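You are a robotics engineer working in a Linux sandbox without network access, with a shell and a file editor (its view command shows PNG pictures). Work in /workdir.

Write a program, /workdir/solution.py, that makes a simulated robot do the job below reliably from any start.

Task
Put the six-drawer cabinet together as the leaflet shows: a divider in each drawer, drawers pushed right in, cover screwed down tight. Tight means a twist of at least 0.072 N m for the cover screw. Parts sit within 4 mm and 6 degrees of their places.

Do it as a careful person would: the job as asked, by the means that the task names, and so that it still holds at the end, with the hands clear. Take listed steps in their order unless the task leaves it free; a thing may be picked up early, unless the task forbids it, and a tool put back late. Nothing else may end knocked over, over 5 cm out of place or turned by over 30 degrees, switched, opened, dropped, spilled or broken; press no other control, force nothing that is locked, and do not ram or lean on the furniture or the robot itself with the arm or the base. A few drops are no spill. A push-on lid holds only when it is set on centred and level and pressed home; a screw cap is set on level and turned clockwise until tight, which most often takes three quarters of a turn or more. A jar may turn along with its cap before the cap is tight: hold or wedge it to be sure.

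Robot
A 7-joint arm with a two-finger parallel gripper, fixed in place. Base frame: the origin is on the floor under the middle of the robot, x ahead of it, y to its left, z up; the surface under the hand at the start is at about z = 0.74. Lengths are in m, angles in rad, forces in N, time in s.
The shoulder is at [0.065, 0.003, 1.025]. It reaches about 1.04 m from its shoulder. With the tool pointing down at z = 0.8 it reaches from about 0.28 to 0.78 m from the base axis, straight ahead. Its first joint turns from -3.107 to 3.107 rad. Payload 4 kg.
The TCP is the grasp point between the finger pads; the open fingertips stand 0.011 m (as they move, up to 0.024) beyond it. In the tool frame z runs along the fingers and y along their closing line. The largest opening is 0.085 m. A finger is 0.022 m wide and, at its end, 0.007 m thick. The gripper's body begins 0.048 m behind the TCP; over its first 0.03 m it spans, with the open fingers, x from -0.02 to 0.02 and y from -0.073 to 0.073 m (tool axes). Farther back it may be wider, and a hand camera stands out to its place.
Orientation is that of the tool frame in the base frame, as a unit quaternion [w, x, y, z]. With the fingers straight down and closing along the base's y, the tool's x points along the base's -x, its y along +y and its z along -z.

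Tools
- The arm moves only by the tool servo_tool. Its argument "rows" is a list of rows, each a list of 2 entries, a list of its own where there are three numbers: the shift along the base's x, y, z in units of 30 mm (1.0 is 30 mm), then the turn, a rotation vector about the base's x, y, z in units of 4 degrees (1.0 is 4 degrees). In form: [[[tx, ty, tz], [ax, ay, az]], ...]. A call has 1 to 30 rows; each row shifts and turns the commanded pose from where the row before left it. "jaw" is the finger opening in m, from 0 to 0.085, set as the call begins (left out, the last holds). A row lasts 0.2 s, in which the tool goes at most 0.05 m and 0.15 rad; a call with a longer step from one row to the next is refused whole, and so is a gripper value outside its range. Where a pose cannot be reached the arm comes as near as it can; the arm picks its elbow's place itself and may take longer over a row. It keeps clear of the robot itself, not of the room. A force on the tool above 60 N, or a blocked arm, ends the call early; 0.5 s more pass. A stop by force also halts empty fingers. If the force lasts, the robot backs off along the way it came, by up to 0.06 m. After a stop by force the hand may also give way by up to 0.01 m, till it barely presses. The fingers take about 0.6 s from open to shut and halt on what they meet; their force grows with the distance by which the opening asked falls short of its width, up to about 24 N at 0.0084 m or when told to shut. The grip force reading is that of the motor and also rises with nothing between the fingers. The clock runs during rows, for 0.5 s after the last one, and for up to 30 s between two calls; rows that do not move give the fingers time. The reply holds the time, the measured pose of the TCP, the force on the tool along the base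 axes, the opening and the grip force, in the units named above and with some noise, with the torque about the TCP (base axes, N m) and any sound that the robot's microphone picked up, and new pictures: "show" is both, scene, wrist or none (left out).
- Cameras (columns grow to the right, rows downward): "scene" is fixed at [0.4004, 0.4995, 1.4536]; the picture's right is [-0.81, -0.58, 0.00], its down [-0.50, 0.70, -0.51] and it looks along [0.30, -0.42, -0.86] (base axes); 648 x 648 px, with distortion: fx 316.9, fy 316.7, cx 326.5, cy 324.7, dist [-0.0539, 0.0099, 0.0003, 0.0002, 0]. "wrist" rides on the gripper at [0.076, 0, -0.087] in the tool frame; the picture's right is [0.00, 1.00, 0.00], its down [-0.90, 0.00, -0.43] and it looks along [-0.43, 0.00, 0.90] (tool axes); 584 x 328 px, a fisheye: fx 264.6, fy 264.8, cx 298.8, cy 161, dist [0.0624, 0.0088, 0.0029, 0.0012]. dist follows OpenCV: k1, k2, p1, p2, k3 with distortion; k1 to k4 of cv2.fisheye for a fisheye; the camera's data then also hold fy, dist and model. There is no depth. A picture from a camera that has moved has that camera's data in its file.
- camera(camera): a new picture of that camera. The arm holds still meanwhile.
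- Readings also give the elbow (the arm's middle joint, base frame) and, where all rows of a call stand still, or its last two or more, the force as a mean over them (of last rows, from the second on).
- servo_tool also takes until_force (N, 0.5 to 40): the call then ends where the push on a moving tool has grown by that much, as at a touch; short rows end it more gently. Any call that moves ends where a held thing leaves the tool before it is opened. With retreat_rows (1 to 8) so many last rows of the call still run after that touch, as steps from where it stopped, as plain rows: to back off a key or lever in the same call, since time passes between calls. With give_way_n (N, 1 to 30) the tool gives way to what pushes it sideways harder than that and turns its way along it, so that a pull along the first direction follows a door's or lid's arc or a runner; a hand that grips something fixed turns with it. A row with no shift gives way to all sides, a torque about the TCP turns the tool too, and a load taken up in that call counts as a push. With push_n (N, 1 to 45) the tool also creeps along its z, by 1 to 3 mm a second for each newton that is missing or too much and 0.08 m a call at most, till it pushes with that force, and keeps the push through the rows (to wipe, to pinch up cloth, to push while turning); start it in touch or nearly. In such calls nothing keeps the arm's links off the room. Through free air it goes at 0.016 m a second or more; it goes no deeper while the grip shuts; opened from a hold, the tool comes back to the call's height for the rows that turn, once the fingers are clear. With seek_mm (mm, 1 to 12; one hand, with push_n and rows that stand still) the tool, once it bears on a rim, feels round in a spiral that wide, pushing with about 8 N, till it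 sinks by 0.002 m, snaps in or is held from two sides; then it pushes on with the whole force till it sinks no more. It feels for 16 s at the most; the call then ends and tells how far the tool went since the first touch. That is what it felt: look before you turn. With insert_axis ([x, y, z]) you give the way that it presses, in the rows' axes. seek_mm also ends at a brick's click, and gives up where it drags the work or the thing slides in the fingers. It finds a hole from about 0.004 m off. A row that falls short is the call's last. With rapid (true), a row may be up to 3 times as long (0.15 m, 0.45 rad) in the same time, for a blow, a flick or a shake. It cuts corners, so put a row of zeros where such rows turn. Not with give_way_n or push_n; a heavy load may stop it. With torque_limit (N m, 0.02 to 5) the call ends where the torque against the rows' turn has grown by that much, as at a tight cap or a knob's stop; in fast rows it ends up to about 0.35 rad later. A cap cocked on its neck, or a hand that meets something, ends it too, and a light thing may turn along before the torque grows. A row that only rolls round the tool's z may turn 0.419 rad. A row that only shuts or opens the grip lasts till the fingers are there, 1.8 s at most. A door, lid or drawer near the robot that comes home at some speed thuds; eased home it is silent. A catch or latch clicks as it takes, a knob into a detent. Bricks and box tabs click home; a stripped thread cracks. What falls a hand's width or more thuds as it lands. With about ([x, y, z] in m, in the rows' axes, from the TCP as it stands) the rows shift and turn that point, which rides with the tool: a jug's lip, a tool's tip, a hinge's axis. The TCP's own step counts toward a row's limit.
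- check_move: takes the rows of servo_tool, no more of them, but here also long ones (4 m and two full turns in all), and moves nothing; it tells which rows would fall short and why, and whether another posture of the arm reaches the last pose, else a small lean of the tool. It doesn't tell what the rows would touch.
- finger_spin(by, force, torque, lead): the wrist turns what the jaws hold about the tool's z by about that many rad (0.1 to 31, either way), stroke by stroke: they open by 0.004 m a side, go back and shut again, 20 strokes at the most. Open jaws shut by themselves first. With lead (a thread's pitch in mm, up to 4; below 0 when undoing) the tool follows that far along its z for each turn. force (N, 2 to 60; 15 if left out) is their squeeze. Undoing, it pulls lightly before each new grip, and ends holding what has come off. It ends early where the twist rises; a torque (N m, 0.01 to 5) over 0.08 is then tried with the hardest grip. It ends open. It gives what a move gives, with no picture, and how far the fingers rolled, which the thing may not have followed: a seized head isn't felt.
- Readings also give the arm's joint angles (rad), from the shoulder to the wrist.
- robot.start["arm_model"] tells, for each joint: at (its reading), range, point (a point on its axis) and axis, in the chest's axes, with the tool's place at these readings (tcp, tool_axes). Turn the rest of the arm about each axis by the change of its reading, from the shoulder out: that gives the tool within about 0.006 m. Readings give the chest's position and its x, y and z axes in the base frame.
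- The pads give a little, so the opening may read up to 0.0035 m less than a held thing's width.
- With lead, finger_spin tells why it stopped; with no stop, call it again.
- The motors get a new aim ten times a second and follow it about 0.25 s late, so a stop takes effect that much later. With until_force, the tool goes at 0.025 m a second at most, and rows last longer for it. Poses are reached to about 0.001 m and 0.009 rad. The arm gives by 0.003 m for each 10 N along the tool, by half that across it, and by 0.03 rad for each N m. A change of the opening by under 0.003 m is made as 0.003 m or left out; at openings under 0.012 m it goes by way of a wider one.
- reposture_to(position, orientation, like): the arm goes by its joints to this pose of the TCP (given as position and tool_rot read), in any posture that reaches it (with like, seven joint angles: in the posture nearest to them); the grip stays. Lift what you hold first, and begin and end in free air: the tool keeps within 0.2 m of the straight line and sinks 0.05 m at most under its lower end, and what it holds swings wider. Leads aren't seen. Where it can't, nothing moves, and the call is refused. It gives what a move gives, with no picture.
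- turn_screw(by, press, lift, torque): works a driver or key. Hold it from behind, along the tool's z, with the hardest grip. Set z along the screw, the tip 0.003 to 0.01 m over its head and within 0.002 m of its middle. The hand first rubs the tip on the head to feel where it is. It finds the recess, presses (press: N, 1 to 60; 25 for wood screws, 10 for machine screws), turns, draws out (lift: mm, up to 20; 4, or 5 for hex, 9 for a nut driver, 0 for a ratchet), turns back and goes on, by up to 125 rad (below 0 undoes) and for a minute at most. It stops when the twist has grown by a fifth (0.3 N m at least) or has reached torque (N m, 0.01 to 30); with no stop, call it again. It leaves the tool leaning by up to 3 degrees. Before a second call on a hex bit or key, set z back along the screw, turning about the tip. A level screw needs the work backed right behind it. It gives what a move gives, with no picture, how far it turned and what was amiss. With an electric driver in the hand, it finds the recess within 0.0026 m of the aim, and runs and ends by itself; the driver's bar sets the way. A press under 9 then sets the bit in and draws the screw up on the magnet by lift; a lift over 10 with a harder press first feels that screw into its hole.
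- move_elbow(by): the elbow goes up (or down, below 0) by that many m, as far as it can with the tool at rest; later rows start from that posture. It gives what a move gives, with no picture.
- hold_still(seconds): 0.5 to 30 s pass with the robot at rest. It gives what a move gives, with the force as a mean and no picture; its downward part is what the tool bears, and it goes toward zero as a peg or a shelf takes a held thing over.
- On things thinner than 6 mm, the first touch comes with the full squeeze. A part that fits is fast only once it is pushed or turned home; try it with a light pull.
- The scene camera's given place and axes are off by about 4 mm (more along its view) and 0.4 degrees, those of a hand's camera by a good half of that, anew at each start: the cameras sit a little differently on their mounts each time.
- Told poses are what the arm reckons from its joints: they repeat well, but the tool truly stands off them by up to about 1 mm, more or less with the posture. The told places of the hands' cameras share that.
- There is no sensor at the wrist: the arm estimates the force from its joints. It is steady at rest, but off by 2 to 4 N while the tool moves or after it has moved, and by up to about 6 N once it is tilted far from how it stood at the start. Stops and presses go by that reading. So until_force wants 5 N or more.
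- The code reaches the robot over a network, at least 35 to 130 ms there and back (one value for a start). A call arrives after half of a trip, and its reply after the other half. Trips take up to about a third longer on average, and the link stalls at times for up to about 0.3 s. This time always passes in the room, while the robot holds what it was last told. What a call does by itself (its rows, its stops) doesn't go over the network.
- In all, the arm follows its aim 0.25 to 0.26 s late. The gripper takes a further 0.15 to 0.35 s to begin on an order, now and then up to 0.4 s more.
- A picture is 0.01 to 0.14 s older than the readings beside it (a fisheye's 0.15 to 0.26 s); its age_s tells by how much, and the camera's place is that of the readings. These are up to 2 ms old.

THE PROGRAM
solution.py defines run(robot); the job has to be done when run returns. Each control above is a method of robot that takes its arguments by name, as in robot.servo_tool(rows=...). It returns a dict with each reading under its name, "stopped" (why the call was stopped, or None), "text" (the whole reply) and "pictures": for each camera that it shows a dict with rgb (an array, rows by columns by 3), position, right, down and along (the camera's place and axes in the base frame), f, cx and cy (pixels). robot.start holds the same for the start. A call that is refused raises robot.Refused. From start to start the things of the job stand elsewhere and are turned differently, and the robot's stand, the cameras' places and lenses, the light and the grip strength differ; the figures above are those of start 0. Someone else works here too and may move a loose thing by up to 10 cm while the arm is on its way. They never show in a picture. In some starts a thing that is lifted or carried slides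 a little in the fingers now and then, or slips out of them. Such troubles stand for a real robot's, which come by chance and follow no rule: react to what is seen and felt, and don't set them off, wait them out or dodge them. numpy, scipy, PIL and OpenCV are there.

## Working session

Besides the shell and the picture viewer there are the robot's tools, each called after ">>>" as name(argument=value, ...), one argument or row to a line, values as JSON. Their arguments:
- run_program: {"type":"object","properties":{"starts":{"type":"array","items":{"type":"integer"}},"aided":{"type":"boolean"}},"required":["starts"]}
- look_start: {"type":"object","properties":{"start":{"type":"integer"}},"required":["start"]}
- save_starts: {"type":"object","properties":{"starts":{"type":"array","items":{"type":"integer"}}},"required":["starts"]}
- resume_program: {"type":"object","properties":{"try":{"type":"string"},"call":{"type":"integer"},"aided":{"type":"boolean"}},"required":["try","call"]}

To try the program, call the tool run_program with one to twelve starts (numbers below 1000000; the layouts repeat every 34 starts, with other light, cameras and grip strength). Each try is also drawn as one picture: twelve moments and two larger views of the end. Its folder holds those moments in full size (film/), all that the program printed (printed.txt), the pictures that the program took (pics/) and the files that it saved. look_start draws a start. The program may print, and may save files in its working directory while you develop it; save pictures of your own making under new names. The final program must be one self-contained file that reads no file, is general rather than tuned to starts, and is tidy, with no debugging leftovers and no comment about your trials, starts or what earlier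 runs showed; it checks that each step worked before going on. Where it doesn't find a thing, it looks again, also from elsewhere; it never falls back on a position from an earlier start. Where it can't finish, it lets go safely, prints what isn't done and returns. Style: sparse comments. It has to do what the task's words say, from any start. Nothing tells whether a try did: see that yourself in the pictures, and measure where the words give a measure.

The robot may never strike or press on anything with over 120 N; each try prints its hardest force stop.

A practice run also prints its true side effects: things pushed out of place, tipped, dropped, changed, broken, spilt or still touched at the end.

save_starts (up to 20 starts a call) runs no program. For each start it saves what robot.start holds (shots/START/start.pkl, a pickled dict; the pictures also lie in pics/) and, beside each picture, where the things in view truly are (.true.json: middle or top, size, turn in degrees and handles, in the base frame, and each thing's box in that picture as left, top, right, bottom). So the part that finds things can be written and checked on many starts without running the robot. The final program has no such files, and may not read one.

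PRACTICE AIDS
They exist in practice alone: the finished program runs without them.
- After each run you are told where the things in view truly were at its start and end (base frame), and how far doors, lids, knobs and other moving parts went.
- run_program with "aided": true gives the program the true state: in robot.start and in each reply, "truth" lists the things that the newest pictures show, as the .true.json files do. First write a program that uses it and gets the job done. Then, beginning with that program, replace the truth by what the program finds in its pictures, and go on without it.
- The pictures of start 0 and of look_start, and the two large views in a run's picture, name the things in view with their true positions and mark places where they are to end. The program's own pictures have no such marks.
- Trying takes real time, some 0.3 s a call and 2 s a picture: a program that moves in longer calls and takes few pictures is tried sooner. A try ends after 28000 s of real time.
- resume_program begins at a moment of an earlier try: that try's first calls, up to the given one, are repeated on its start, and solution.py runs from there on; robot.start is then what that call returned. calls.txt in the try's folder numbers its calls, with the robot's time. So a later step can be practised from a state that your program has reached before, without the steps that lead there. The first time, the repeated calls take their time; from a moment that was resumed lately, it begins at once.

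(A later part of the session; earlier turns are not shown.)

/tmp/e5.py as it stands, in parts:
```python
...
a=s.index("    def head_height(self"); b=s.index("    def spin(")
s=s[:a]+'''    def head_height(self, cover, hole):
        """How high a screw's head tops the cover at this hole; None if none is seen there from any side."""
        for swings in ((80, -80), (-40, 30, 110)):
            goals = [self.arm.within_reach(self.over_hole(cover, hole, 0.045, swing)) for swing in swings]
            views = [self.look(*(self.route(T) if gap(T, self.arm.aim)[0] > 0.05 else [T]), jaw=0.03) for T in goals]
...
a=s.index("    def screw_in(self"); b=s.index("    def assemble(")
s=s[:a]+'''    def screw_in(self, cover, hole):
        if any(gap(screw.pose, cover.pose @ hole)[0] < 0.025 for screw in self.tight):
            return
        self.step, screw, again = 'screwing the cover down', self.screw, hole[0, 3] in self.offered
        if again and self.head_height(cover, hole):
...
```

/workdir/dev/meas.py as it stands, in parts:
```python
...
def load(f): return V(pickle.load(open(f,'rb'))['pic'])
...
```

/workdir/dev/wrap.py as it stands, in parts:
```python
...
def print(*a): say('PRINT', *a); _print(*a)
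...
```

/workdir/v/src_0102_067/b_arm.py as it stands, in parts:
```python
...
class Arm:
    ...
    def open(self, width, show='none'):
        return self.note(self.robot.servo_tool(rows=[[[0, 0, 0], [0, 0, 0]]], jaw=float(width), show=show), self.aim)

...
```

```bash
cd /workdir && cat src/b_arm.py; sed -n 225,277p src/d_sight.py; cat dev/m23.py; tail -30 runs/068_start69/log.txt | cut -c1-260; tail -8 runs/068_start69/calls.txt | cut -c1-400
```

```text
# ---------------------------------------------------------------- the arm

class Kinematics:
    def __init__(self, start):
        model, chest = start['arm_model'], np.array(start['chest axes'], float).T
        self.range = np.array(model['range'])
        self.points = np.array(model['point']) @ chest.T + start['chest position']
        self.axes = unit(np.array(model['axis']) @ chest.T)
        self.tool = pose(chest @ model['tcp'] + start['chest position'], chest @ np.array(model['tool_axes']).T)
        self.shoulder = np.r_[self.points[0, :2], self.points[1, 2]]
        self.hand = np.linalg.norm(self.tool[:3, 3] - self.points[5])
        self.span = np.linalg.norm(self.points[[3, 5]] - [self.shoulder, self.points[3]], axis=1).sum()

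    def polar(self, p):
        d = p[:2] - self.shoulder[:2]
        return np.hypot(*d), np.arctan2(d[1], d[0])

    def spare(self, T):
        """How much farther the arm could stretch at this pose."""
        return self.span - np.linalg.norm(T[:3, 3] - self.hand * T[:3, 2] - self.shoulder)

    def joints(self, T):
        """Joint angles for a pose, with the elbow up."""
        wrist = T[:3, 3] - self.hand * T[:3, 2]
        radius, bearing = self.polar(wrist)
        upper = np.linalg.norm(self.points[3] - self.shoulder)
        fore = self.span - upper
        d = min(np.linalg.norm(wrist - self.shoulder), self.span - 1e-4)
        elbow = np.arccos(np.clip((d * d - upper ** 2 - fore ** 2) / (2 * upper * fore), -1, 1))
        lift = np.arctan2(radius, wrist[2] - self.shoulder[2])
        lift -= np.arctan2(fore * np.sin(elbow), upper + fore * np.cos(elbow))
        R = inv(turn(z=bearing) @ turn(y=lift + elbow)) @ T @ turn(z=np.pi)
        return np.array([bearing, lift, 0, elbow, -np.arctan2(R[1, 2], R[0, 2]),
                         np.arccos(np.clip(R[2, 2], -1, 1)), -np.arctan2(R[2, 1], -R[2, 0])])

    def winding(self, T):
        """How far the tool is turned about its own axis, counted on beyond a half turn."""
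        q = self.joints(T)
        back = np.pi * np.round(q[4] / np.pi) * (q[5] < 0.5)
        return q[0] + (q[4] - back) * np.cos(q[5]) + wrap(q[6] + back)

    def strain(self, T):
        """Grows from zero as a pose nears the arm's limits; over 1 it is hardly within reach."""
        q = self.joints(T)
        margin = np.minimum(q - self.range[:, 0], self.range[:, 1] - q)
        return max(0, 1 - (self.spare(T) - 0.008) / 0.03, 1 - margin[[1, 3, 5]].min() / 0.25, 1.1 - margin[6] / 0.6,
                   1.5 - q[5] / 0.35, (abs(q[4]) - 1.4) / 0.6)


def lean_and_yaw(T):
    """A tool's orientation as a yaw from DOWN and a lean that follows it."""
    axis = np.cross(-UP, T[:3, 2])
    lean = unit(axis) * np.arctan2(np.linalg.norm(axis), -T[2, 2])
    return lean, yaw_of(turn(*-lean) @ T @ DOWN)


def tool_pose(at, yaw, lean=(0, 0, 0)):
    return pose(at) @ turn(*lean) @ turn(z=yaw) @ DOWN


class Arm:
    def __init__(self, robot):
        self.robot, self.kin, self.path = robot, Kinematics(robot.start), []
        self.note(robot.start)

    def note(self, reply, aim=None, free=False):
        """Takes in a reply. Rows go on from the commanded pose, which the measured one scatters about."""
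        w, x, y, z = reply['tool_rot']
        self.tool = pose(reply['position'], Rotation.from_quat([x, y, z, w]).as_matrix())
        if aim is None or reply['stopped'] or gap(aim, self.tool)[0] > 6 * MM or gap(aim, self.tool)[1] > 3 * DEG:
            self.aim, self.readings = self.tool, 1
        elif not free:
            self.aim = aim
        else:
            self.readings = min(self.readings + 1, 6)
            self.aim = nudge(aim, step_to(aim, self.tool) / self.readings, aim)
        self.joints, self.force = np.array(reply['joint angles']), np.array(reply['force'])
        self.width, self.stopped, self.reply = reply['width'], reply['stopped'], reply
        return reply

    def between(self, A, B, pace, spin):
        """Poses on the way from A to B; the wrist turns the way that its last joint allows."""
        (lean_a, yaw_a), (lean_b, yaw_b) = lean_and_yaw(A), lean_and_yaw(B)
        sweep = wrap(yaw_b - yaw_a)
        if abs(sweep) > 0.3:
            needed = self.kin.winding(B) - self.kin.winding(A)
            if gap(A, self.aim)[1] < DEG:
                needed -= 2 * np.pi * np.round((self.joints[6] - self.kin.joints(A)[6]) / (2 * np.pi))
            sweep = needed + wrap(sweep - needed)
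        count = int(max(np.linalg.norm(B[:3, 3] - A[:3, 3]) / pace,
                        np.hypot(sweep, np.linalg.norm(lean_b - lean_a)) / spin)) + 1
        return [tool_pose(A[:3, 3] + t * (B[:3, 3] - A[:3, 3]), yaw_a + t * sweep, lean_a + t * (lean_b - lean_a))
                for t in np.arange(1, count + 1) / count]

    def move(self, *goals, pace=0.04, spin=0.11, rest=0, show='none', **options):
        """Goes through the poses in straight lines; False if the arm was stopped on the way."""
        path = [self.aim]
        for goal in goals:
            path += self.between(path[-1], goal, pace, spin)
        self.path = path = path + path[-1:] * rest
        rows = [[((B[:3, 3] - A[:3, 3]) / 0.03).tolist(), (rotvec(B @ inv(A)) / (4 * DEG)).tolist()]
                for A, B in zip(path, path[1:])]
        for i in range(0, len(rows), 30):
            reply = self.robot.servo_tool(rows=rows[i:i + 30], show=show if i + 30 >= len(rows) else 'none', **options)
            end = path[min(i + 30, len(rows))]
            self.note(reply, None if 'push_n' in options else end, bool(goals) and 'until_force' not in options)
            if not self.stopped and (gap(end, self.tool)[0] > 8 * MM or gap(end, self.tool)[1] > 4 * DEG):
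                self.stopped = 'it fell short'
            if self.stopped:
                return False
        return True

    def way_back(self):
        """The last few poses that the tool has passed, the latest first."""
        passed = np.argmin([np.dot(gap(T, self.tool), (1, 0.2)) for T in self.path])
        return self.path[max(0, passed - 4):passed][::-1]

    def settle(self, goal, points, tolerance):
        """The joints move in small jumps: eases the pose on till points that ride with the tool stand near their aims."""
        for _ in range(10):
            if np.linalg.norm((apply(goal, points) - apply(self.tool, points))[:, :2], axis=1).max() < tolerance:
                break
            self.move(nudge(self.aim, 0.3 * step_to(self.tool, goal), self.aim))

    def reposture(self, T):
        x, y, z, w = Rotation.from_matrix(T[:3, :3]).as_quat().tolist()
        self.note(self.robot.reposture_to(position=T[:3, 3].tolist(), orientation=[w, x, y, z],
                                          like=self.kin.joints(T).tolist()))

    def open(self, width, show='none'):
        return self.note(self.robot.servo_tool(rows=[[[0, 0, 0], [0, 0, 0]]], jaw=float(width), show=show), self.aim)

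    def within_reach(self, T):
        """The pose, drawn toward the shoulder as far as the arm needs."""
        while self.kin.polar(T[:3, 3])[0] > 0.2 and (self.kin.spare(T) < 0.012
                                                     or self.kin.joints(T)[5] > self.kin.range[5, 1] - 0.08):
            T = pose(0.004 * unit((self.kin.shoulder - T[:3, 3]) * [1, 1, 0])) @ T
        return T

    def route(self, goal, rise):
        """Poses that lead up, round the shoulder and over to the goal; rise tells how far a pose is too low."""
        def raised(T):
            return self.within_reach(shift(z=max(0, rise(T))) @ T)

        above = [raised(self.aim), raised(goal)]
        (radius_a, bearing_a), (radius_b, bearing_b) = (self.kin.polar(T[:3, 3]) for T in above)
        steps = self.between(*above, 0.03, 0.1)
        for i, T in enumerate(steps[:-1], 1):
            t = i / len(steps)
            radius = radius_a + t * (radius_b - radius_a)
            radius -= max(0, radius - 0.55) * min(1, abs(bearing_b - bearing_a) / 0.6) * np.sin(np.pi * t)
            bearing = bearing_a + t * (bearing_b - bearing_a)
            T[:2, 3] = self.kin.shoulder[:2] + radius * np.array([np.cos(bearing), np.sin(bearing)])
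        return above[:1] + [raised(T) for T in steps] + [goal]
    side, offsets = np.sign(apply(inv(T), view.camera[:3, 3])[0]), np.arange(-60, 61) * 1e-4
    points = apply(T, [[(side * (part.shape.high[0] + x), y * part.shape.high[1], 0) for y in (-0.4, 0, 0.4)]
                       for x in offsets])
    profile = cv2.remap(view.image, np.float32(view.project(points)), None, cv2.INTER_CUBIC).mean(1)
    tones = np.log(np.maximum(ndimage.gaussian_filter1d(profile, 3, axis=0), 0) + 3)
    tints = tones[:, [0, 2]] - tones[:, [1]] - table[:2]
    change = np.linalg.norm(tints[20:] - tints[:-20], axis=1)
    edge = 10 + np.argmax(change >= max(0.6 * change.max(), 0.15))
    if change.max() < 0.15 or np.linalg.norm(tints[:edge - 9].mean(0) - TINTS[part.kind.colour][0]) > 0.3:
        return np.inf
    slope = np.linalg.norm(ndimage.gaussian_filter1d(profile, 3.5, axis=0, order=1), axis=1)
    return side * offsets[edge + np.argmax(slope[edge:edge + 13])]


def lying_screw(views, spot, table, parts):
    """The pose of a screw that lies near a spot on a plain level, and how well its silhouette and its edges match."""
    xy = np.stack(np.mgrid[-56:57, -56:57], -1) * 0.5 * MM
    points = spot + np.dstack([xy, np.full(xy.shape[:2], 0.0033)])
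    steel = np.mean([cv2.remap(view.steel(table), np.float32(view.project(points)), None, cv2.INTER_LINEAR)
                     for view in views], 0)
    options = []
    for yaw in np.arange(0, 360, 5) * DEG:
        local = xy[28:-28, 28:-28] @ turn(z=yaw)[:2, :2]
        along, across = np.abs(np.array([local, local - [0.0067, 0]]) / MM).transpose(3, 0, 1, 2)
        out = np.minimum(np.maximum(along[0] - 8.7, across[0] - 2.1), np.maximum(along[1] - 2.4, across[1] - 4.15))
        figure = np.float32(np.clip(0.5 - out, 0, 1))
        score = np.nan_to_num(cv2.matchTemplate(steel, figure, cv2.TM_CCOEFF_NORMED, mask=np.float32(out < 4)), posinf=0)
        cell = np.unravel_index(score.argmax(), score.shape)
        options.append((flat(*spot + np.r_[xy[28:, 28:][cell], 0], yaw) @ LYING, score[cell]))
    options.sort(key=lambda option: -option[1])
    ends = options[0], next(option for option in options if option[0][:3, 2] @ options[0][0][:3, 2] < -0.8)
    fits = [(*fit(SCREW, T, views, slack(1, 1, 0, rz=3), pose(spot), parts)[:2], match) for T, match in ends]
    return max(fits, key=lambda option: option[1] + option[2])


def screw_in_hole(views, seat):
    """The pose of a screw in a wide hole, upright or leaning on the rim, and how well the pictures bear it out."""
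    options, pivot = [fit(SCREW, seat, views, slack(1.5, 1.5, 0))[:2]], seat @ shift(z=0.0035)
    for angle in np.arange(8) * np.pi / 4:
        T = nudge(seat, slack(rx=10 * np.cos(angle), ry=10 * np.sin(angle)), pivot)
        T, share, _ = fit(SCREW, T, views, slack(0.5, 0.5, 0.5, 4, 4), pivot)
        options.append((T, share - 0.08))
    return max(options, key=lambda option: option[1])


def screw_askew(views, mouth, others):
    """The pose of a screw whose tip has caught in the mouth of a hole, and how well the pictures bear it out."""
    guesses = [mouth @ turn(z=heading * DEG) @ turn(y=tilt * DEG) @ shift(z=-0.003)
               for heading in range(0, 360, 20) for tilt in (12, 30, 48, 66)]
    T, share, _ = max((fit(SCREW, T, views, slack(1.5, 1.5, 2, 8, 8), others=others) for T in guesses), key=lambda r: r[1])
    return flat(*T[:3, 3], np.arctan2(T[1, 2], T[0, 2])) @ turn(y=np.arccos(T[2, 2])), share


def MAIN(robot):
    J, C, holes, put = closed(robot, 0.571, -0.048, 87)
    J.move(shift(z=0.03) @ J.arm.aim, pace=0.008)
    J.tight = [put(Part('screw'), C, shift(-0.094, 0, 0.007) @ shift(z=-0.0135))]
    J.parts = J.frame.family(); J.survey(); J.searches = 1
    try:
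        T, h = J.find_screw(); say('FOUND', apply(T, SCREW.centre)); J.add_screw(T, h)
        say('pick cost', min(J.choose(J.screw, T, [(g.cost, g, None)])[0] for g in pinches(J.screw.kind)))
    except Mishap as e: say('no', e)
    def tr(): return [(t['name'][:12], np.round(np.array(t['centre']) * 1e3).tolist()) for t in TRUTH[0] if 'frame' in t['name'] or 'cover' in t['name'] and 'screw' not in t['name']]
    for step, n in (((-0.01, 0, 0), 5), ((0, 0.004, 0), 4)):
        cost, grip, _ = J.choose(C, C.pose, [(g.cost, g, None) for g in C.kind.grips])
        view = J.look(*J.route(J.arm.within_reach(C.pose @ grip.pose @ shift(z=-0.055))), jaw=grip.opening)
        J.measure(J.frame, view, slack(5, 5, 0.5, rz=3))
        J.go(C.pose @ grip.pose @ shift(z=-0.03), C.pose @ grip.pose, pace=0.005, until_force=8)
        J.arm.open(0, 'both'); say('gripped', J.arm.width, J.arm.force, J.arm.tool[:3, 3], tr()); p0 = J.arm.tool[:3, 3].copy()
        for i in range(n):
            J.move(pose(J.frame.pose[:3, :3] @ step) @ J.arm.aim, pace=0.004, rest=2, until_force=25, show='both')
            say('drag', ((J.arm.tool[:3, 3] - p0) * 1e3).round(1), J.arm.force, J.arm.width, tr())
        if step[1]: J.move(pose(p0 - J.arm.tool[:3, 3]) @ J.arm.aim, pace=0.002, rest=2, until_force=25)
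        else: J.frame.move_to(pose((J.arm.tool[:3, 3] - p0) * [1, 1, 0]) @ J.frame.pose)
        J.arm.open(grip.opening); J.measure(J.frame, J.back_off(), slack(7, 7, 0.5, rz=3))
        J.check_front()
  56  1545    lying [0.6123, 0.1151] -89 0.42 0.73
  56  1545    fit 182 SCREW (-1.6 -0.6 -0.0 | 0.0 -0.0 -0.0) 0.33/72
  56  1545    fit 183 SCREW (-1.9 1.0 0.0 | -0.0 -0.0 -0.0) 0.36/64
  60  1568    fit 194 SCREW (0.3 0.5 0.0 | -0.0 0.0 -1.2) 0.66/97
  60  1568    fit 195 SCREW (-0.7 0.9 -0.0 | -0.0 -0.0 -0.4) 0.41/96
  60  1568    lying [0.6773, 0.025] -161 0.66 0.82
  60  1568    fit 196 SCREW (-6.7 -0.7 -0.0 | 0.0 0.0 -0.0) 0.32/101
  60  1568    fit 197 SCREW (-1.7 1.1 0.0 | 0.0 0.0 0.0) 0.47/103
  64  1588    fit 208 SCREW (-0.1 1.0 -0.0 | -0.0 -0.0 -2.1) 0.26/102
  64  1588    fit 209 SCREW (-0.1 -0.0 -0.0 | 0.0 -0.0 -0.1) 0.15/103
  64  1588    lying [0.4899, -0.4947] 33 0.26 0.67
  64  1588    fit 210 SCREW (2.5 1.4 0.0 | 0.0 0.0 -0.0) 0.21/80
  64  1588    fit 211 SCREW (-1.2 -6.1 0.0 | 0.0 -0.0 0.0) 0.23/80
  68  1609    fit 222 SCREW (-0.2 0.4 -0.0 | -0.0 -0.0 -0.1) 0.41/83
  68  1609    fit 223 SCREW (-0.2 -0.2 -0.0 | -0.0 -0.0 1.2) 0.33/85
  68  1609    lying [0.5219, -0.3316] 85 0.41 0.74
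  68  1609    fit 224 SCREW (5.1 -6.3 -0.0 | -0.0 -0.0 -0.0) 0.24/82
  68  1609    fit 225 SCREW (5.8 -5.4 -0.0 | -0.0 -0.0 -0.0) 0.32/80
  68  1609   MISHAP in find_screw no screw is to be seen
  68  1609 no no screw is to be seen
  70  1618    fit 231 whole90 (0.1 -0.7 -0.6 | -0.0 -0.0 -0.0) 0.90/225
  70  1618    fit 232 FRAME (-0.0 -0.0 0.0 | 0.0 -0.0 -0.0) 0.00/0
  72  1622 gripped 0.0118 [-1.7 -1.3  2.7] [ 0.5718 -0.0567  0.8751] [('cabinet fram', [572.0, -49.0, 786.0]), ('cabinet cove', [572.0, -48.0, 848.0])]
  73  1624 drag [-0.5 -0.7  0. ] [-3.6 11.6  3.1] 0.0118 [('cabinet fram', [572.0, -49.0, 786.0]), ('cabinet cove', [572.0, -49.0, 848.0])]
  74  1625 drag [  0.1 -12.6   0.1] [-2.9  8.8  1.5] 0.0118 [('cabinet fram', [572.0, -61.0, 786.0]), ('cabinet cove', [572.0, -60.0, 848.0])]
  75  1627 drag [  0.5 -20.2  -0.1] [-1.  11.9  3.3] 0.0118 [('cabinet fram', [572.0, -68.0, 786.0]), ('cabinet cove', [572.0, -68.0, 848.0])]
  76  1628 drag [  0.1 -33.3   0.1] [0.2 8.5 2.6] 0.0118 [('cabinet fram', [572.0, -81.0, 786.0]), ('cabinet cove', [572.0, -81.0, 848.0])]
  77  1630 drag [ -0.5 -41.4   0. ] [ 1.5 10.8  1.8] 0.0118 [('cabinet fram', [572.0, -89.0, 786.0]), ('cabinet cove', [572.0, -89.0, 848.0])]
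  80  1635 END  File "solution.py", line 1606, in back_off return self.look(self.arm.within_reach(self.arm.aim @ shift(z=-0.055)), pace=0.015, **options) ~~~~~~~~~^^^^^^^^^^^^^^^^^^^^^^^^^^^^^^^^^^^^^^^^^^^^^^^^^^^^^^^^^^^^^^^^^^^^^^^^^^^^^^ File "solution.py"
  80  1635 cpu 23 MB 272
564 1623.8 s servo_tool
565 1625.4 s servo_tool
566 1627.0 s servo_tool
567 1628.5 s servo_tool
568 1630.1 s servo_tool
569 1631.7 s servo_tool
570 1633.5 s servo_tool
571 1634.8 s servo_tool
```

```bash
cd /workdir && cat dev/lib.py | head -60; ls runs/068_start69 runs/068_start69/pics | head -100 | tr '\n' ' '; grep -n "def likeness" -A22 src/d_sight.py;  grep -n "def steel" -A14 src/d_sight.py; tail -c 900 runs/068_start69/log.txt; cat dev/wrap.py | wc -l
```

```text
import sys,pickle,glob,json,time
for f in sorted(glob.glob('/workdir/src/*.py')): exec(compile(open(f).read(),f,'exec'))
np.set_printoptions(precision=3,suppress=True,linewidth=170)
def truth(s):
    T={}
    for c in ('scene','wrist'):
        for t in json.load(open(f'/workdir/shots/{s%34}/pics/000_{c}.true.json'))['things']: T[(t['name'],tuple(t['centre']))]=t
    out=[]
    for t in T.values():
        n=t['name']; P=flat(t['centre'][0],t['centre'][1],.74,t['yaw']*DEG)
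        k={'cabinet frame':'frame','cabinet back panel':'panel','cabinet shelf':'shelf','cabinet cover':'cover','blue plastic drawer':'blue','yellow plastic drawer':'yellow','white divider':'divider'}.get(n,n)
        if k in('blue','yellow'): P=P@shift(y=.0065)
        if k in('panel','divider'): P=P@shift(z=.005)
        out.append((k,P))
    return out
SH=dict(frame=FRAME,panel=PANEL,shelf=SHELF,cover=COVER,blue=DRAWER,yellow=DRAWER,divider=DIVIDER)

def mkview(p,w,mount=MOUNT):
    ax=Rotation.from_matrix(np.stack([p['right'],p['down'],p['along']],1)).as_matrix()
    return View(dict(pictures=dict(wrist=p),width=w,position=p.get('tcp',(pose(p['position'],ax)@inv(MOUNT))[:3,3])),mount)
runs/068_start69: calls.txt film film.png log.pkl log.txt pics printed.txt solution.py  runs/068_start69/pics: 547_wrist.json 547_wrist.png 548_wrist.json 548_wrist.png 549_wrist.json 549_wrist.png 550_wrist.json 550_wrist.png 551_wrist.json 551_wrist.png 552_wrist.json 552_wrist.png 553_wrist.json 553_wrist.png 554_wrist.json 554_wrist.png 555_wrist.json 555_wrist.png 556_wrist.json 556_wrist.png 557_wrist.json 557_wrist.png 558_wrist.json 558_wrist.png 559_wrist.json 559_wrist.png 560_wrist.json 560_wrist.png 562_wrist.json 562_wrist.png 564_wrist.json 564_wrist.png 567_wrist.json 567_wrist.png 568_wrist.json 568_wrist.png 569_wrist.json 569_wrist.png 570_wrist.json 570_wrist.png 571_wrist.json 571_wrist.png 572_wrist.json 572_wrist.png 573_wrist.json 573_wrist.png 574_wrist.json 574_wrist.png 575_wrist.json 575_wrist.png 576_wrist.json 576_wrist.png 577_wrist.json 577_wrist.png 579_wrist.json 579_wrist.png 581_wrist.json 581_wrist.png 583_wrist.json 583_wrist.png 585_wrist.json 585_wrist.png 587_wrist.json 587_wrist.png 588_wrist.json 588_wrist.png 590_wrist.json 590_wrist.png 592_wrist.json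 592_wrist.png 594_wrist.json 594_wrist.png 596_wrist.json 596_wrist.png 598_wrist.json 598_wrist.png 600_wrist.json 600_wrist.png 603_wrist.json 603_wrist.png 605_wrist.json 605_wrist.png 607_wrist.json 607_wrist.png 609_wrist.json 609_wrist.png 611_wrist.json 611_wrist.png 613_wrist.json 59:    def likeness(self, colour, table):
60-        """Per pixel, from -1 to 1, how much more it is like this colour than like any other, glare allowed for."""
61-        tones, white = self.tones(0.8) - table, np.array(TINTS['grey'][0])
62-        own = np.min([np.linalg.norm(tones[..., :2] - tint - glare * (white - tint), axis=-1) + 0.06 * glare
63-                      for tint in TINTS[colour] for glare in (0, 0.2, 0.4, 0.6)], 0)
64-        rest = np.min([np.linalg.norm(tones[..., :2] - tint, axis=-1)
65-                       for name in COLOURS if name != colour for tint in TINTS[name]], 0)
66-        return np.where((colour == 'grey') & (tones[..., 2] < -1), -1, np.clip((rest - own) / 0.08, -1, 1))
67-
68-    def edges(self, parts):
69-        """For each of 12 directions, how far each pixel is from an edge that runs so and is none of the parts'."""
70-        smooth = cv2.GaussianBlur(self.image, (0, 0), 0.9)
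71-        dx, dy = (cv2.Sobel(smooth, -1, *order, scale=1 / 8) for order in ((1, 0), (0, 1)))
72-        xx, yy, xy = ((a * b).sum(2) for a, b in ((dx, dx), (dy, dy), (dx, dy)))
73-        across, slope = 0.5 * np.arctan2(2 * xy, xx - yy), np.sqrt(xx + yy)
74-        grid, step = np.mgrid[:slope.shape[0], :slope.shape[1]], np.array([np.sin(across), np.cos(across)])
75-        flanks = np.maximum(*(ndimage.map_coordinates(slope, grid + k * step, order=1) for k in (-1, 1)))
76-        ridge = slope > np.maximum(1.6 * self.faint, flanks)
77-        known = np.zeros((12,) + slope.shape, np.uint8)
78-        for part in parts:
79-            edges = Edges(self, part.shape, part.pose, [other for other in parts if other is not part], 0, 9999)
80-            bins = np.rint(np.arctan2(*edges.normals.T[::-1]) * 12 / np.pi).astype(int) % 12
81-            known[(bins, *self.cells(edges.pixels))] = 1
96:    def steel(self, table):
97-        """Per pixel, how much greyer and brighter it is than the ground round it; a shadow counts for little."""
98-        own, plain = (view.tones(0.8) - table for view in (self, self.ground(41)[0]))
99-        tinge, rest = (np.linalg.norm(tones[..., :2] - TINTS['grey'][0], axis=-1) for tones in (plain, own))
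100-        light = (own - plain)[..., 2]
101-        return np.float32(np.minimum(3 * np.maximum(tinge - rest, 0) + np.maximum(0.5 * light, -0.25 * light), 0.45))
102-
103-
104-def table_tone(views):
105-    tones = np.concatenate([view.tones(2)[10:200:3, 100:-100:3].reshape(-1, 3) for view in views])
106-    counts, *bins = np.histogram2d(tones[:, 0], tones[:, 1], 100, [[-1, 1], [-1, 1]])
107-    counts = ndimage.gaussian_filter(counts, 1)
108-    # The table is the most yellowish of the colours that fill much of the pictures.
109-    peaks = np.argwhere((counts == ndimage.maximum_filter(counts, 5)) & (counts > 0.3 * counts.max()))
110-    i, j = peaks[peaks[:, 1].argmin()]
net fram', [572.0, -68.0, 786.0]), ('cabinet cove', [572.0, -68.0, 848.0])]
  76  1628 drag [  0.1 -33.3   0.1] [0.2 8.5 2.6] 0.0118 [('cabinet fram', [572.0, -81.0, 786.0]), ('cabinet cove', [572.0, -81.0, 848.0])]
  77  1630 drag [ -0.5 -41.4   0. ] [ 1.5 10.8  1.8] 0.0118 [('cabinet fram', [572.0, -89.0, 786.0]), ('cabinet cove', [572.0, -89.0, 848.0])]
  80  1635 END  File "solution.py", line 1606, in back_off return self.look(self.arm.within_reach(self.arm.aim @ shift(z=-0.055)), pace=0.015, **options) ~~~~~~~~~^^^^^^^^^^^^^^^^^^^^^^^^^^^^^^^^^^^^^^^^^^^^^^^^^^^^^^^^^^^^^^^^^^^^^^^^^^^^^^ File "solution.py", line 1245, in look self.go(*goals, rest=2, show='wrist', **options) ~~~~~~~^^^^^^^^^^^^^^^^^^^^^^^^^^^^^^^^^^^^^^^^^ File "solution.py", line 1242, in go raise Mishap('the arm was stopped: %s' % why) <run_path>.Mishap: the arm was stopped: it fell short
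  80  1635 cpu 23 MB 272
154
```

```bash
cd /workdir && sed -n 1,58p src/d_sight.py; python - <<'E'
import pickle
L=pickle.load(open('/workdir/runs/068_start69/log.pkl','rb'))
print(type(L), len(L))
try:
    for e in L[-10:]:
        print(str(e)[:420])
except Exception as x: print(x, list(L)[:10])
E
ls runs/068_start69/pics | tail -50 | grep png | tr '\n' ' '; cat dev/pn.py
```

```text
# ---------------------------------------------------------------- pictures

# log(red / green) and log(blue / green), less the table's
TINTS = {'table': [(0, 0)], 'grey': [(-0.06, 0.15)], 'teal': [(-0.3, 0.28)], 'wood': [(0.2, -0.1)],
         'blue': [(-0.4, 0.75), (-0.7, 1.0)], 'yellow': [(0.2, -0.8), (0.22, -1.5)], 'other': [(-0.6, -0.3), (0.7, -0.3)]}
COLOURS = list(TINTS)


class View:
    """A picture of the wrist camera, with the tool's pose and the opening at that moment."""

    def __init__(self, reply, mount):
        self.lens = picture = reply['pictures']['wrist']
        self.width = reply['width']
        self.image = picture['rgb'].astype(np.float32)
        axes = Rotation.from_matrix(np.stack([picture['right'], picture['down'], picture['along']], 1)).as_matrix()
        self.tool = pose(reply['position'], axes @ MOUNT[:3, :3].T)
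        self.camera = self.tool @ mount
        grain = np.abs(self.image - cv2.GaussianBlur(self.image, (0, 0), 2))
        self.faint = 0.8 + 1.1 * np.median(grain)
        self.labels = None

    def project(self, points):
        p, lens = apply(inv(self.camera), points), self.lens
        r = np.hypot(p[..., 0], p[..., 1]) + 1e-12
        angle = np.arctan2(r, p[..., 2])
        scale = angle * np.polyval(list(lens['dist'][3::-1]) + [1], angle ** 2) / r
        return np.stack([p[..., 0] * scale * lens['f'] + lens['cx'], p[..., 1] * scale * lens['fy'] + lens['cy']], -1)

    def shows(self, points, others=(), border=4):
        """Which points lie in the picture, not hidden by the hand or the other parts."""
        pixels, eye = self.project(points), self.camera[:3, 3]
        seen = ((pixels > border) & (pixels < np.array(self.image.shape[1::-1]) - 1 - border)).all(1)
        for boxes, T in [(finger_boxes(self.width), self.tool)] + [(part.shape.boxes, part.pose) for part in others]:
            seen[seen] = ~hides(boxes, apply(inv(T), eye), apply(inv(T), points[seen]))
        return seen

    def tones(self, blur=1.2):
        """Per pixel: the two colour ratios and the brightness, as logarithms."""
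        r, g, b = np.log(cv2.GaussianBlur(self.image, (0, 0), blur) + 3).transpose(2, 0, 1)
        return np.stack([r - g, b - g, g], -1)

    def colours(self, points, table):
        """The index in COLOURS of what the picture shows at these points."""
        if self.labels is None:
            tones = self.tones() - table
            away = [np.min([np.linalg.norm(tones[..., :2] - tint, axis=-1) for tint in TINTS[name]], 0) for name in COLOURS]
            self.labels = np.argmin(away, 0)
            self.labels[(self.labels < 2) & (tones[..., 2] < -1.2)] = COLOURS.index('other')
        return self.labels[self.cells(self.project(points))]

    def cells(self, pixels):
        """Rows and columns of the nearest pixels."""
        pixels = np.clip(np.rint(pixels).astype(int), 0, np.array(self.image.shape[1::-1]) - 1)
        return pixels[..., 1], pixels[..., 0]

<class 'list'> 253
('truth', 76, [{'name': 'cabinet frame', 'centre': [0.572, -0.081, 0.786], 'size': [0.2, 0.116, 0.092], 'yaw': 88.0, 'tilt': 0, 'foot_top_z': [0.74, 0.832]}, {'name': 'cabinet back panel', 'centre': [0.52, -0.079, 0.791], 'size': [0.174, 0.004, 0.071], 'yaw': -92.0, 'tilt': 0, 'foot_top_z': [0.756, 0.827]}, {'name': 'cabinet cover', 'centre': [0.572, -0.081, 0.848], 'size': [0.2, 0.116, 0.044], 'yaw': -92.0, 'tilt': 
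('call', 76, 'servo_tool', {'rows': [[[-0.003941693446625946, -0.11104117283745932, -4.588921835117314e-13], [1.7765868006598263e-15, -4.969472560381294e-17, -6.292692851132326e-18]], [[-0.003941693446622245, -0.11104117283745932, -4.588921835117314e-13], [1.2424041724466862e-17, 0.0, -2.426570649309934e-18]], [[-0.003941693446625946, -0.11104117283745932, -4.588921835117314e-13], [1.2424041724466862e-17, 0.0, -2.426
('truth', 77, [{'name': 'cabinet frame', 'centre': [0.572, -0.089, 0.786], 'size': [0.2, 0.116, 0.092], 'yaw': 88.0, 'tilt': 0, 'foot_top_z': [0.74, 0.832]}, {'name': 'cabinet back panel', 'centre': [0.52, -0.087, 0.791], 'size': [0.174, 0.004, 0.071], 'yaw': -92.0, 'tilt': 0, 'foot_top_z': [0.756, 0.827]}, {'name': 'cabinet cover', 'centre': [0.572, -0.089, 0.848], 'size': [0.2, 0.116, 0.044], 'yaw': -92.0, 'tilt': 
('call', 77, 'servo_tool', {'rows': [[[-0.003941693446625946, -0.11104117283745932, -4.588921835117314e-13], [1.8014341634617325e-15, -3.727104420285971e-17, -6.281796171082323e-18]], [[-0.003941693446622245, -0.11104117283745932, -4.588921835117314e-13], [1.2424041724466862e-17, 0.0, 2.242151279962379e-17]], [[-0.003941693446625946, -0.11104117283745932, -4.588921835117314e-13], [1.2424041724466862e-17, 0.0, 2.24215
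('truth', 78, [{'name': 'cabinet frame', 'centre': [0.572, -0.089, 0.786], 'size': [0.2, 0.116, 0.092], 'yaw': 88.0, 'tilt': 0, 'foot_top_z': [0.74, 0.832]}, {'name': 'cabinet back panel', 'centre': [0.52, -0.087, 0.791], 'size': [0.174, 0.004, 0.071], 'yaw': -92.0, 'tilt': 0, 'foot_top_z': [0.756, 0.827]}, {'name': 'cabinet cover', 'centre': [0.572, -0.089, 0.848], 'size': [0.2, 0.116, 0.044], 'yaw': -92.0, 'tilt': 
('call', 78, 'servo_tool', {'rows': [[[0, 0, 0], [0, 0, 0]]], 'jaw': 0.027, 'show': 'none'}, {'stopped': None, 'time': 1631.7, 'position': [0.5714, -0.0981, 0.8751], 'tool_rot': [0.004, -0.697, 0.717, 0.004], 'force': [1.3, 0.5, 1.5], 'mean force': [1.23, 0.76, 1.37], 'torque': [0.14, 0.13, -0.05], 'width': 0.027, 'grasp_force': 0.0, 'joint angles': [-0.066, 0.663, 0.22, 1.496, -0.175, 1.002, -1.265], 'elbow': [0.318
('truth', 79, [{'name': 'cabinet frame', 'centre': [0.572, -0.089, 0.786], 'size': [0.2, 0.116, 0.092], 'yaw': 88.0, 'tilt': 0, 'foot_top_z': [0.74, 0.832]}, {'name': 'cabinet back panel', 'centre': [0.52, -0.087, 0.791], 'size': [0.174, 0.004, 0.071], 'yaw': -92.0, 'tilt': 0, 'foot_top_z': [0.756, 0.827]}, {'name': 'cabinet cover', 'centre': [0.572, -0.089, 0.848], 'size': [0.2, 0.116, 0.044], 'yaw': -92.0, 'tilt': 
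('call', 79, 'servo_tool', {'rows': [[[0.0018802205894341562, -0.004564416535740579, 0.45830674805927474], [1.7765868006598263e-15, -4.969472560381294e-17, 1.8555390597801396e-17]], [[0.001880220589437857, -0.004564416535741042, 0.45830674805927474], [1.2424041724466862e-17, 0.0, 2.2421512799623788e-17]], [[0.001880220589437857, -0.004564416535740579, 0.45830674805927474], [1.2424041724466862e-17, 0.0, 2.242151279962
('truth', 80, [{'name': 'cabinet frame', 'centre': [0.572, -0.089, 0.786], 'size': [0.2, 0.116, 0.092], 'yaw': 88.0, 'tilt': 0, 'foot_top_z': [0.74, 0.832]}, {'name': 'cabinet back panel', 'centre': [0.52, -0.087, 0.791], 'size': [0.174, 0.004, 0.071], 'yaw': -92.0, 'tilt': 0, 'foot_top_z': [0.756, 0.827]}, {'name': 'cabinet cover', 'centre': [0.572, -0.089, 0.848], 'size': [0.2, 0.116, 0.044], 'yaw': -92.0, 'tilt': 
('call', 80, 'servo_tool', {'rows': [[[-0.038326326257853705, 0.28714600967659953, -0.4550797558276846], [0.10304635664927783, 0.09903565608465825, 0.16231878142194628]], [[-0.001880220589437857, 0.004564416535740579, -0.45830674805927474], [1.2424762371494113e-17, 0.0, 2.2521011352364955e-17]], [[-0.001880220589437857, 0.004564416535741042, -0.45830674805927474], [1.2424762371494113e-17, 0.0, 2.2521011352364955e-17]
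594_wrist.png 596_wrist.png 598_wrist.png 600_wrist.png 603_wrist.png 605_wrist.png 607_wrist.png 609_wrist.png 611_wrist.png 613_wrist.png 615_wrist.png 617_wrist.png 619_scene.png 619_wrist.png 620_scene.png 620_wrist.png 621_scene.png 621_wrist.png 622_scene.png 622_wrist.png 623_scene.png 623_wrist.png 624_scene.png 624_wrist.png 626_wrist.png # pn.py run cols scale n... : chosen wrist pictures -> v/a.png
import cv2,numpy as np,json,sys
c,s=int(sys.argv[2]),float(sys.argv[3]); ims=[]
for k in sys.argv[4:]:
    run,k=(k.split(':') if ':' in k else (sys.argv[1],k))
    p='/workdir/runs/%s/pics/%03d_wrist.png'%(run,int(k)); im=cv2.resize(cv2.imread(p),None,fx=s,fy=s,interpolation=cv2.INTER_AREA if s<1 else cv2.INTER_CUBIC)
    cv2.putText(im,k,(5,20),0,0.6,(0,255,255),2); ims.append(im)
while len(ims)%c: ims.append(0*ims[0])
cv2.imwrite('/workdir/v/a.png',np.vstack([np.hstack(ims[i:i+c]) for i in range(0,len(ims),c)]))
```

```bash
cd /workdir && python - <<'E'
import pickle,numpy as np
L=pickle.load(open('/workdir/runs/068_start69/log.pkl','rb'))
for e in L:
    if e[0]=='call' and e[1]>=71:
        r=e[4]; a=e[3]
        s=np.sum([x[0] for x in a['rows']],0)*30
        print(e[1], s.round(1), a.get('jaw'), r['stopped'], r['position'], r['force'], r['width'], r.get('text','')[-200:].replace('\n',' | ') if e[1]>=78 else '')
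print(set(e[0] for e in L))
E
python dev/pn.py 068_start69 2 1 603 605 624 626
```

```text
71 [  0.1  -0.6 -55.7] None None [0.5723, -0.0568, 0.8753] [-0.2, -1.8, 2.6] 0.0274 
72 [0 0 0] 0.0 None [0.5718, -0.0567, 0.8751] [-1.7, -1.3, 2.7] 0.0118 
73 [ -0.4 -10.   -0. ] None None [0.5713, -0.0574, 0.8751] [-3.6, 11.6, 3.1] 0.0118 
74 [ -0.4 -10.   -0. ] None None [0.5719, -0.0693, 0.8752] [-2.9, 8.8, 1.5] 0.0118 
75 [ -0.4 -10.   -0. ] None None [0.5723, -0.0769, 0.875] [-1.0, 11.9, 3.3] 0.0118 
76 [ -0.4 -10.   -0. ] None None [0.5719, -0.09, 0.8752] [0.2, 8.5, 2.6] 0.0118 
77 [ -0.4 -10.   -0. ] None None [0.5713, -0.0981, 0.8751] [1.5, 10.8, 1.8] 0.0118 
78 [0 0 0] 0.027 None [0.5714, -0.0981, 0.8751] [1.3, 0.5, 1.5] 0.027 
79 [ 0.2 -0.5 55. ] None None [0.5712, -0.1064, 0.93] [0.2, -0.4, 1.0] 0.027 
80 [ -1.3   9.  -54.9] None None [0.5697, -0.0974, 0.8749] [-1.3, -1.2, 2.1] 0.027 
{'fit', 'view', 'call', 'snap', 'truth'}
```

View /workdir/v/a.png

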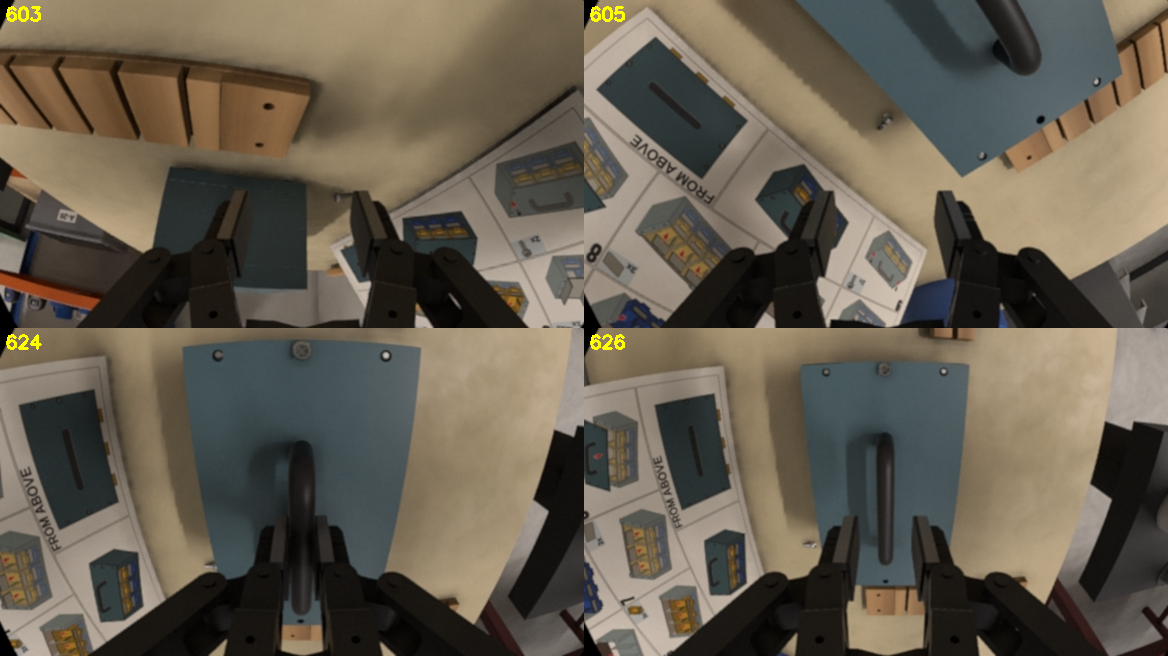

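```bash
cd /workdir && python - <<'E'
import pickle,numpy as np
L=pickle.load(open('/workdir/runs/068_start69/log.pkl','rb'))
for e in L:
    if e[0]=='view': print(e[1], [type(x).__name__ for x in e[2:]], str(e[2:])[:100].replace('\n',' '))
    if e[0]=='snap': print('snap', e[1], str(e[2:])[:300])
E
sed -n 1,25p dev/kn.py; cat dev/mk2.py
```

```text
3 ['dict', 'float'] ({'position': array([ 0.5036, -0.3106,  1.14  ]), 'right': array([-0.5738, -0.819 ,  0.0057]), 'down
4 ['dict', 'float'] ({'position': array([ 0.632 , -0.1008,  1.1403]), 'right': array([-0.1737, -0.9847,  0.    ]), 'down
5 ['dict', 'float'] ({'position': array([0.6202, 0.1502, 1.1401]), 'right': array([ 0.2611, -0.9653,  0.0039]), 'down': 
6 ['dict', 'float'] ({'position': array([0.5341, 0.3694, 1.1403]), 'right': array([ 0.6183, -0.7859, -0.0023]), 'down': 
7 ['dict', 'float'] ({'position': array([0.3306, 0.4676, 1.1395]), 'right': array([ 0.8683, -0.496 ,  0.0021]), 'down': 
8 ['dict', 'float'] ({'position': array([0.2209, 0.343 , 1.1398]), 'right': array([ 0.9075, -0.4201, -0.0034]), 'down': 
9 ['dict', 'float'] ({'position': array([0.4538, 0.2748, 1.1393]), 'right': array([ 0.5742, -0.8187,  0.0025]), 'down': 
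10 ['dict', 'float'] ({'position': array([0.3995, 0.1224, 1.1391]), 'right': array([ 0.3441, -0.9389, -0.0011]), 'down': 
11 ['dict', 'float'] ({'position': array([ 5.4060e-01, -4.0000e-04,  1.1395e+00]), 'right': array([ 0.0029, -1.    ,  0.0
12 ['dict', 'float'] ({'position': array([ 0.405 , -0.161 ,  1.1389]), 'right': array([-0.4175, -0.9086,  0.0017]), 'down
13 ['dict', 'float'] ({'position': array([ 0.5268, -0.1472,  1.0357]), 'right': array([-0.9031,  0.4294,  0.0014]), 'down
14 ['dict', 'float'] ({'position': array([ 0.6005, -0.0783,  1.0549]), 'right': array([-0.716 , -0.6981,  0.0011]), 'down
15 ['dict', 'float'] ({'position': array([ 0.6061, -0.0281,  1.0554]), 'right': array([ 0.5689, -0.8224,  0.0011]), 'down
16 ['dict', 'float'] ({'position': array([0.5451, 0.0537, 1.0356]), 'right': array([0.9671, 0.2543, 0.0018]), 'down': arr
18 ['dict', 'float'] ({'position': array([0.5947, 0.112 , 0.9383]), 'right': array([-9.695e-01, -2.453e-01, -2.000e-04]),
20 ['dict', 'float'] ({'position': array([0.5565, 0.2687, 0.8715]), 'right': array([ 0.9701,  0.2429, -0.0023]), 'down': 
snap 20 ({'mount': array([[-9.84090229e-04, -9.02157088e-01, -4.31406318e-01,
         7.66785058e-02],
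       [ 9.99993068e-01,  6.61364473e-04, -3.66415138e-03,
        -7.08910482e-04],
       [ 3.59095695e-03, -4.31406934e-01,  9.02150183e-01,
        -8.78453147e-02],
       [ 0.00000000e+00,  0.000000
22 ['dict', 'float'] ({'position': array([ 0.5471, -0.2375,  1.14  ]), 'right': array([-4.381e-01, -8.989e-01,  1.000e-04
23 ['dict', 'float'] ({'position': array([ 0.6414, -0.0102,  1.1396]), 'right': array([-0.0193, -0.9998,  0.0014]), 'down
24 ['dict', 'float'] ({'position': array([0.591 , 0.2363, 1.1396]), 'right': array([ 0.4115, -0.9114,  0.0029]), 'down': 
25 ['dict', 'float'] ({'position': array([0.4708, 0.437 , 1.1391]), 'right': array([ 0.7298, -0.6838, -0.0037]), 'down': 
26 ['dict', 'float'] ({'position': array([0.254 , 0.5021, 1.1399]), 'right': array([ 9.337e-01, -3.581e-01, -2.000e-04]),
27 ['dict', 'float'] ({'position': array([0.1657, 0.3638, 1.1402]), 'right': array([ 0.9623, -0.2719, -0.0027]), 'down': 
28 ['dict', 'float'] ({'position': array([0.4063, 0.3333, 1.1393]), 'right': array([ 0.697 , -0.7171,  0.0041]), 'down': 
29 ['dict', 'float'] ({'position': array([0.3756, 0.1735, 1.1394]), 'right': array([ 0.487 , -0.8734, -0.003 ]), 'down': 
30 ['dict', 'float'] ({'position': array([0.5353, 0.0736, 1.1391]), 'right': array([ 1.614e-01, -9.869e-01, -3.000e-04]),
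31 ['dict', 'float'] ({'position': array([ 0.4262, -0.1064,  1.139 ]), 'right': array([-0.2775, -0.9607, -0.0036]), 'down
32 ['dict', 'float'] ({'position': array([0.5828, 0.0383, 1.0378]), 'right': array([-0.99  , -0.1414,  0.0025]), 'down': 
34 ['dict', 'float'] ({'position': array([0.3899, 0.2131, 0.9261]), 'right': array([0.6021, 0.7984, 0.0026]), 'down': arr
36 ['dict', 'float'] ({'position': array([ 0.49  , -0.0797,  1.0376]), 'right': array([-0.995 ,  0.0997,  0.0043]), 'down
38 ['dict', 'float'] ({'position': array([0.5167, 0.1881, 0.9253]), 'right': array([ 0.9951, -0.0984, -0.0014]), 'down': 
40 ['dict', 'float'] ({'position': array([ 0.3584, -0.2742,  0.9262]), 'right': array([-0.454 ,  0.891 ,  0.0024]), 'down
41 ['dict', 'float'] ({'position': array([ 0.5581, -0.2006,  1.0375]), 'right': array([-0.951 ,  0.3094,  0.0017]), 'down
42 ['dict', 'float'] ({'position': array([ 0.6503, -0.0848,  1.0374]), 'right': array([-9.968e-01,  8.010e-02,  6.000e-04
44 ['dict', 'float'] ({'position': array([0.6729, 0.183 , 0.9262]), 'right': array([ 0.9965, -0.0829, -0.0032]), 'down': 
46 ['dict', 'float'] ({'position': array([0.6173, 0.1321, 0.8988]), 'right': array([-9.641e-01, -2.656e-01, -3.000e-04]),
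48 ['dict', 'float'] ({'position': array([0.5788, 0.2702, 0.8391]), 'right': array([ 0.9641,  0.2657, -0.0011]), 'down': 
50 ['dict', 'float'] ({'position': array([ 0.4784, -0.5282,  0.8991]), 'right': array([-0.9956,  0.0936, -0.0024]), 'down
52 ['dict', 'float'] ({'position': array([ 0.4945, -0.3546,  0.8644]), 'right': array([ 9.957e-01, -9.260e-02, -3.000e-04
54 ['dict', 'float'] ({'position': array([0.6162, 0.1079, 0.899 ]), 'right': array([-0.9744, -0.2247, -0.0017]), 'down': 
56 ['dict', 'float'] ({'position': array([0.5838, 0.2477, 0.8394]), 'right': array([ 9.748e-01,  2.229e-01, -1.000e-04]),
58 ['dict', 'float'] ({'position': array([ 0.5981, -0.0592,  0.9513]), 'right': array([-0.7348,  0.6783,  0.0009]), 'down
60 ['dict', 'float'] ({'position': array([0.6697, 0.1809, 0.864 ]), 'right': array([ 9.99e-01,  4.39e-02, -7.00e-04]), 'd
62 ['dict', 'float'] ({'position': array([ 0.4982, -0.529 ,  0.8987]), 'right': array([-9.972e-01,  7.500e-02,  8.000e-04
64 ['dict', 'float'] ({'position': array([ 0.5095, -0.3855,  0.8394]), 'right': array([ 0.9974, -0.0728,  0.0025]), 'down
66 ['dict', 'float'] ({'position': array([ 0.5172, -0.3615,  0.8987]), 'right': array([-0.8039,  0.5947, -0.0022]), 'down
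68 ['dict', 'float'] ({'position': array([ 0.6027, -0.2469,  0.8396]), 'right': array([ 8.036e-01, -5.952e-01, -3.000e-04
70 ['dict', 'float'] ({'position': array([ 0.5696, -0.1324,  1.0182]), 'right': array([-9.995e-01,  3.430e-02,  1.000e-04
# kn.py run : knob fits (depth, share, count) of a dev log, best two distinct per drawer
import sys,re
L=[l for l in open('/workdir/runs/%s/log.txt'%sys.argv[1])]
G=[]
for l in L:
    m=re.search(r'fit \d+ KNOB \((\S+) (\S+) .*\) (\S+)/(\d+)',l)
    if m:
        G.append((3*len(G)-float(m[2]),float(m[3]),int(m[4]),float(m[1])))
        if len(G)==14:
            G.sort(key=lambda r:-r[1]*r[2]/(r[2]+10)); b=G[0]; o=next(g for g in G if abs(g[0]-b[0])>1.5)
            print('   knob out %.1f (%.2f/%d) x%.1f; next %.1f (%.2f/%d)'%(*b,*o[:3])); G=[]
    elif len(sys.argv)>2 or re.search(r'push_in|check_front|slide|MISHAP|END|out \[',l): print(l[:150].rstrip())
# mk2.py start main.py -> dev/res.py : closed cabinet built by hand, for resumes of final-build runs
import sys,pickle,base64,zlib
st=pickle.load(open('/workdir/shots/%d/start.pkl'%(int(sys.argv[1])%34),'rb'))
S={k:st[k] for k in ('arm_model','chest axes','chest position')}
open('/workdir/dev/res.py','w').write('import base64,zlib\nSTATE=pickle.loads(zlib.decompress(base64.b64decode(%r)))\n'%base64.b64encode(zlib.compress(pickle.dumps(S)))+'''
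def closed(robot, x, y, yaw):
    robot.start = dict(STATE, **robot.start); J = Job(robot); JOB[0] = J
    F = J.frame; F.pose = flat(x + 0.012, y, 0.74, yaw * DEG)
    K = lambda n: [p for p in J.kit if p.name == n]
    def put(p, b, T): p.pose = b.pose @ T; p.rest_on(b); return p
    put(K('back panel')[0], F, shift(0, 0.0515, 0.0156)); S = put(K('shelf')[0], F, shift(0, -0.0025, 0.0498)); C = put(K('cover')[0], F, shift(z=0.086))
    D = [put(p, F, shift(b, DRAWER_HOME, 0.0156)) for p, b in zip(K('blue drawer'), BAYS)] + [put(p, S, shift(b, DRAWER_HOME + 0.0025, 0.0035)) for p, b in zip(K('yellow drawer'), BAYS)]
    for p, d in zip(K('divider'), D): put(p, d, shift(z=0.0033))
    holes = sorted([shift(x, 0, 0.007) for x in (-0.094, 0.094)], key=lambda hole: -J.arm.kin.polar((C.pose @ hole)[:3, 3])[0])
    return J, C, holes, put
'''+open(sys.argv[2]).read())
```

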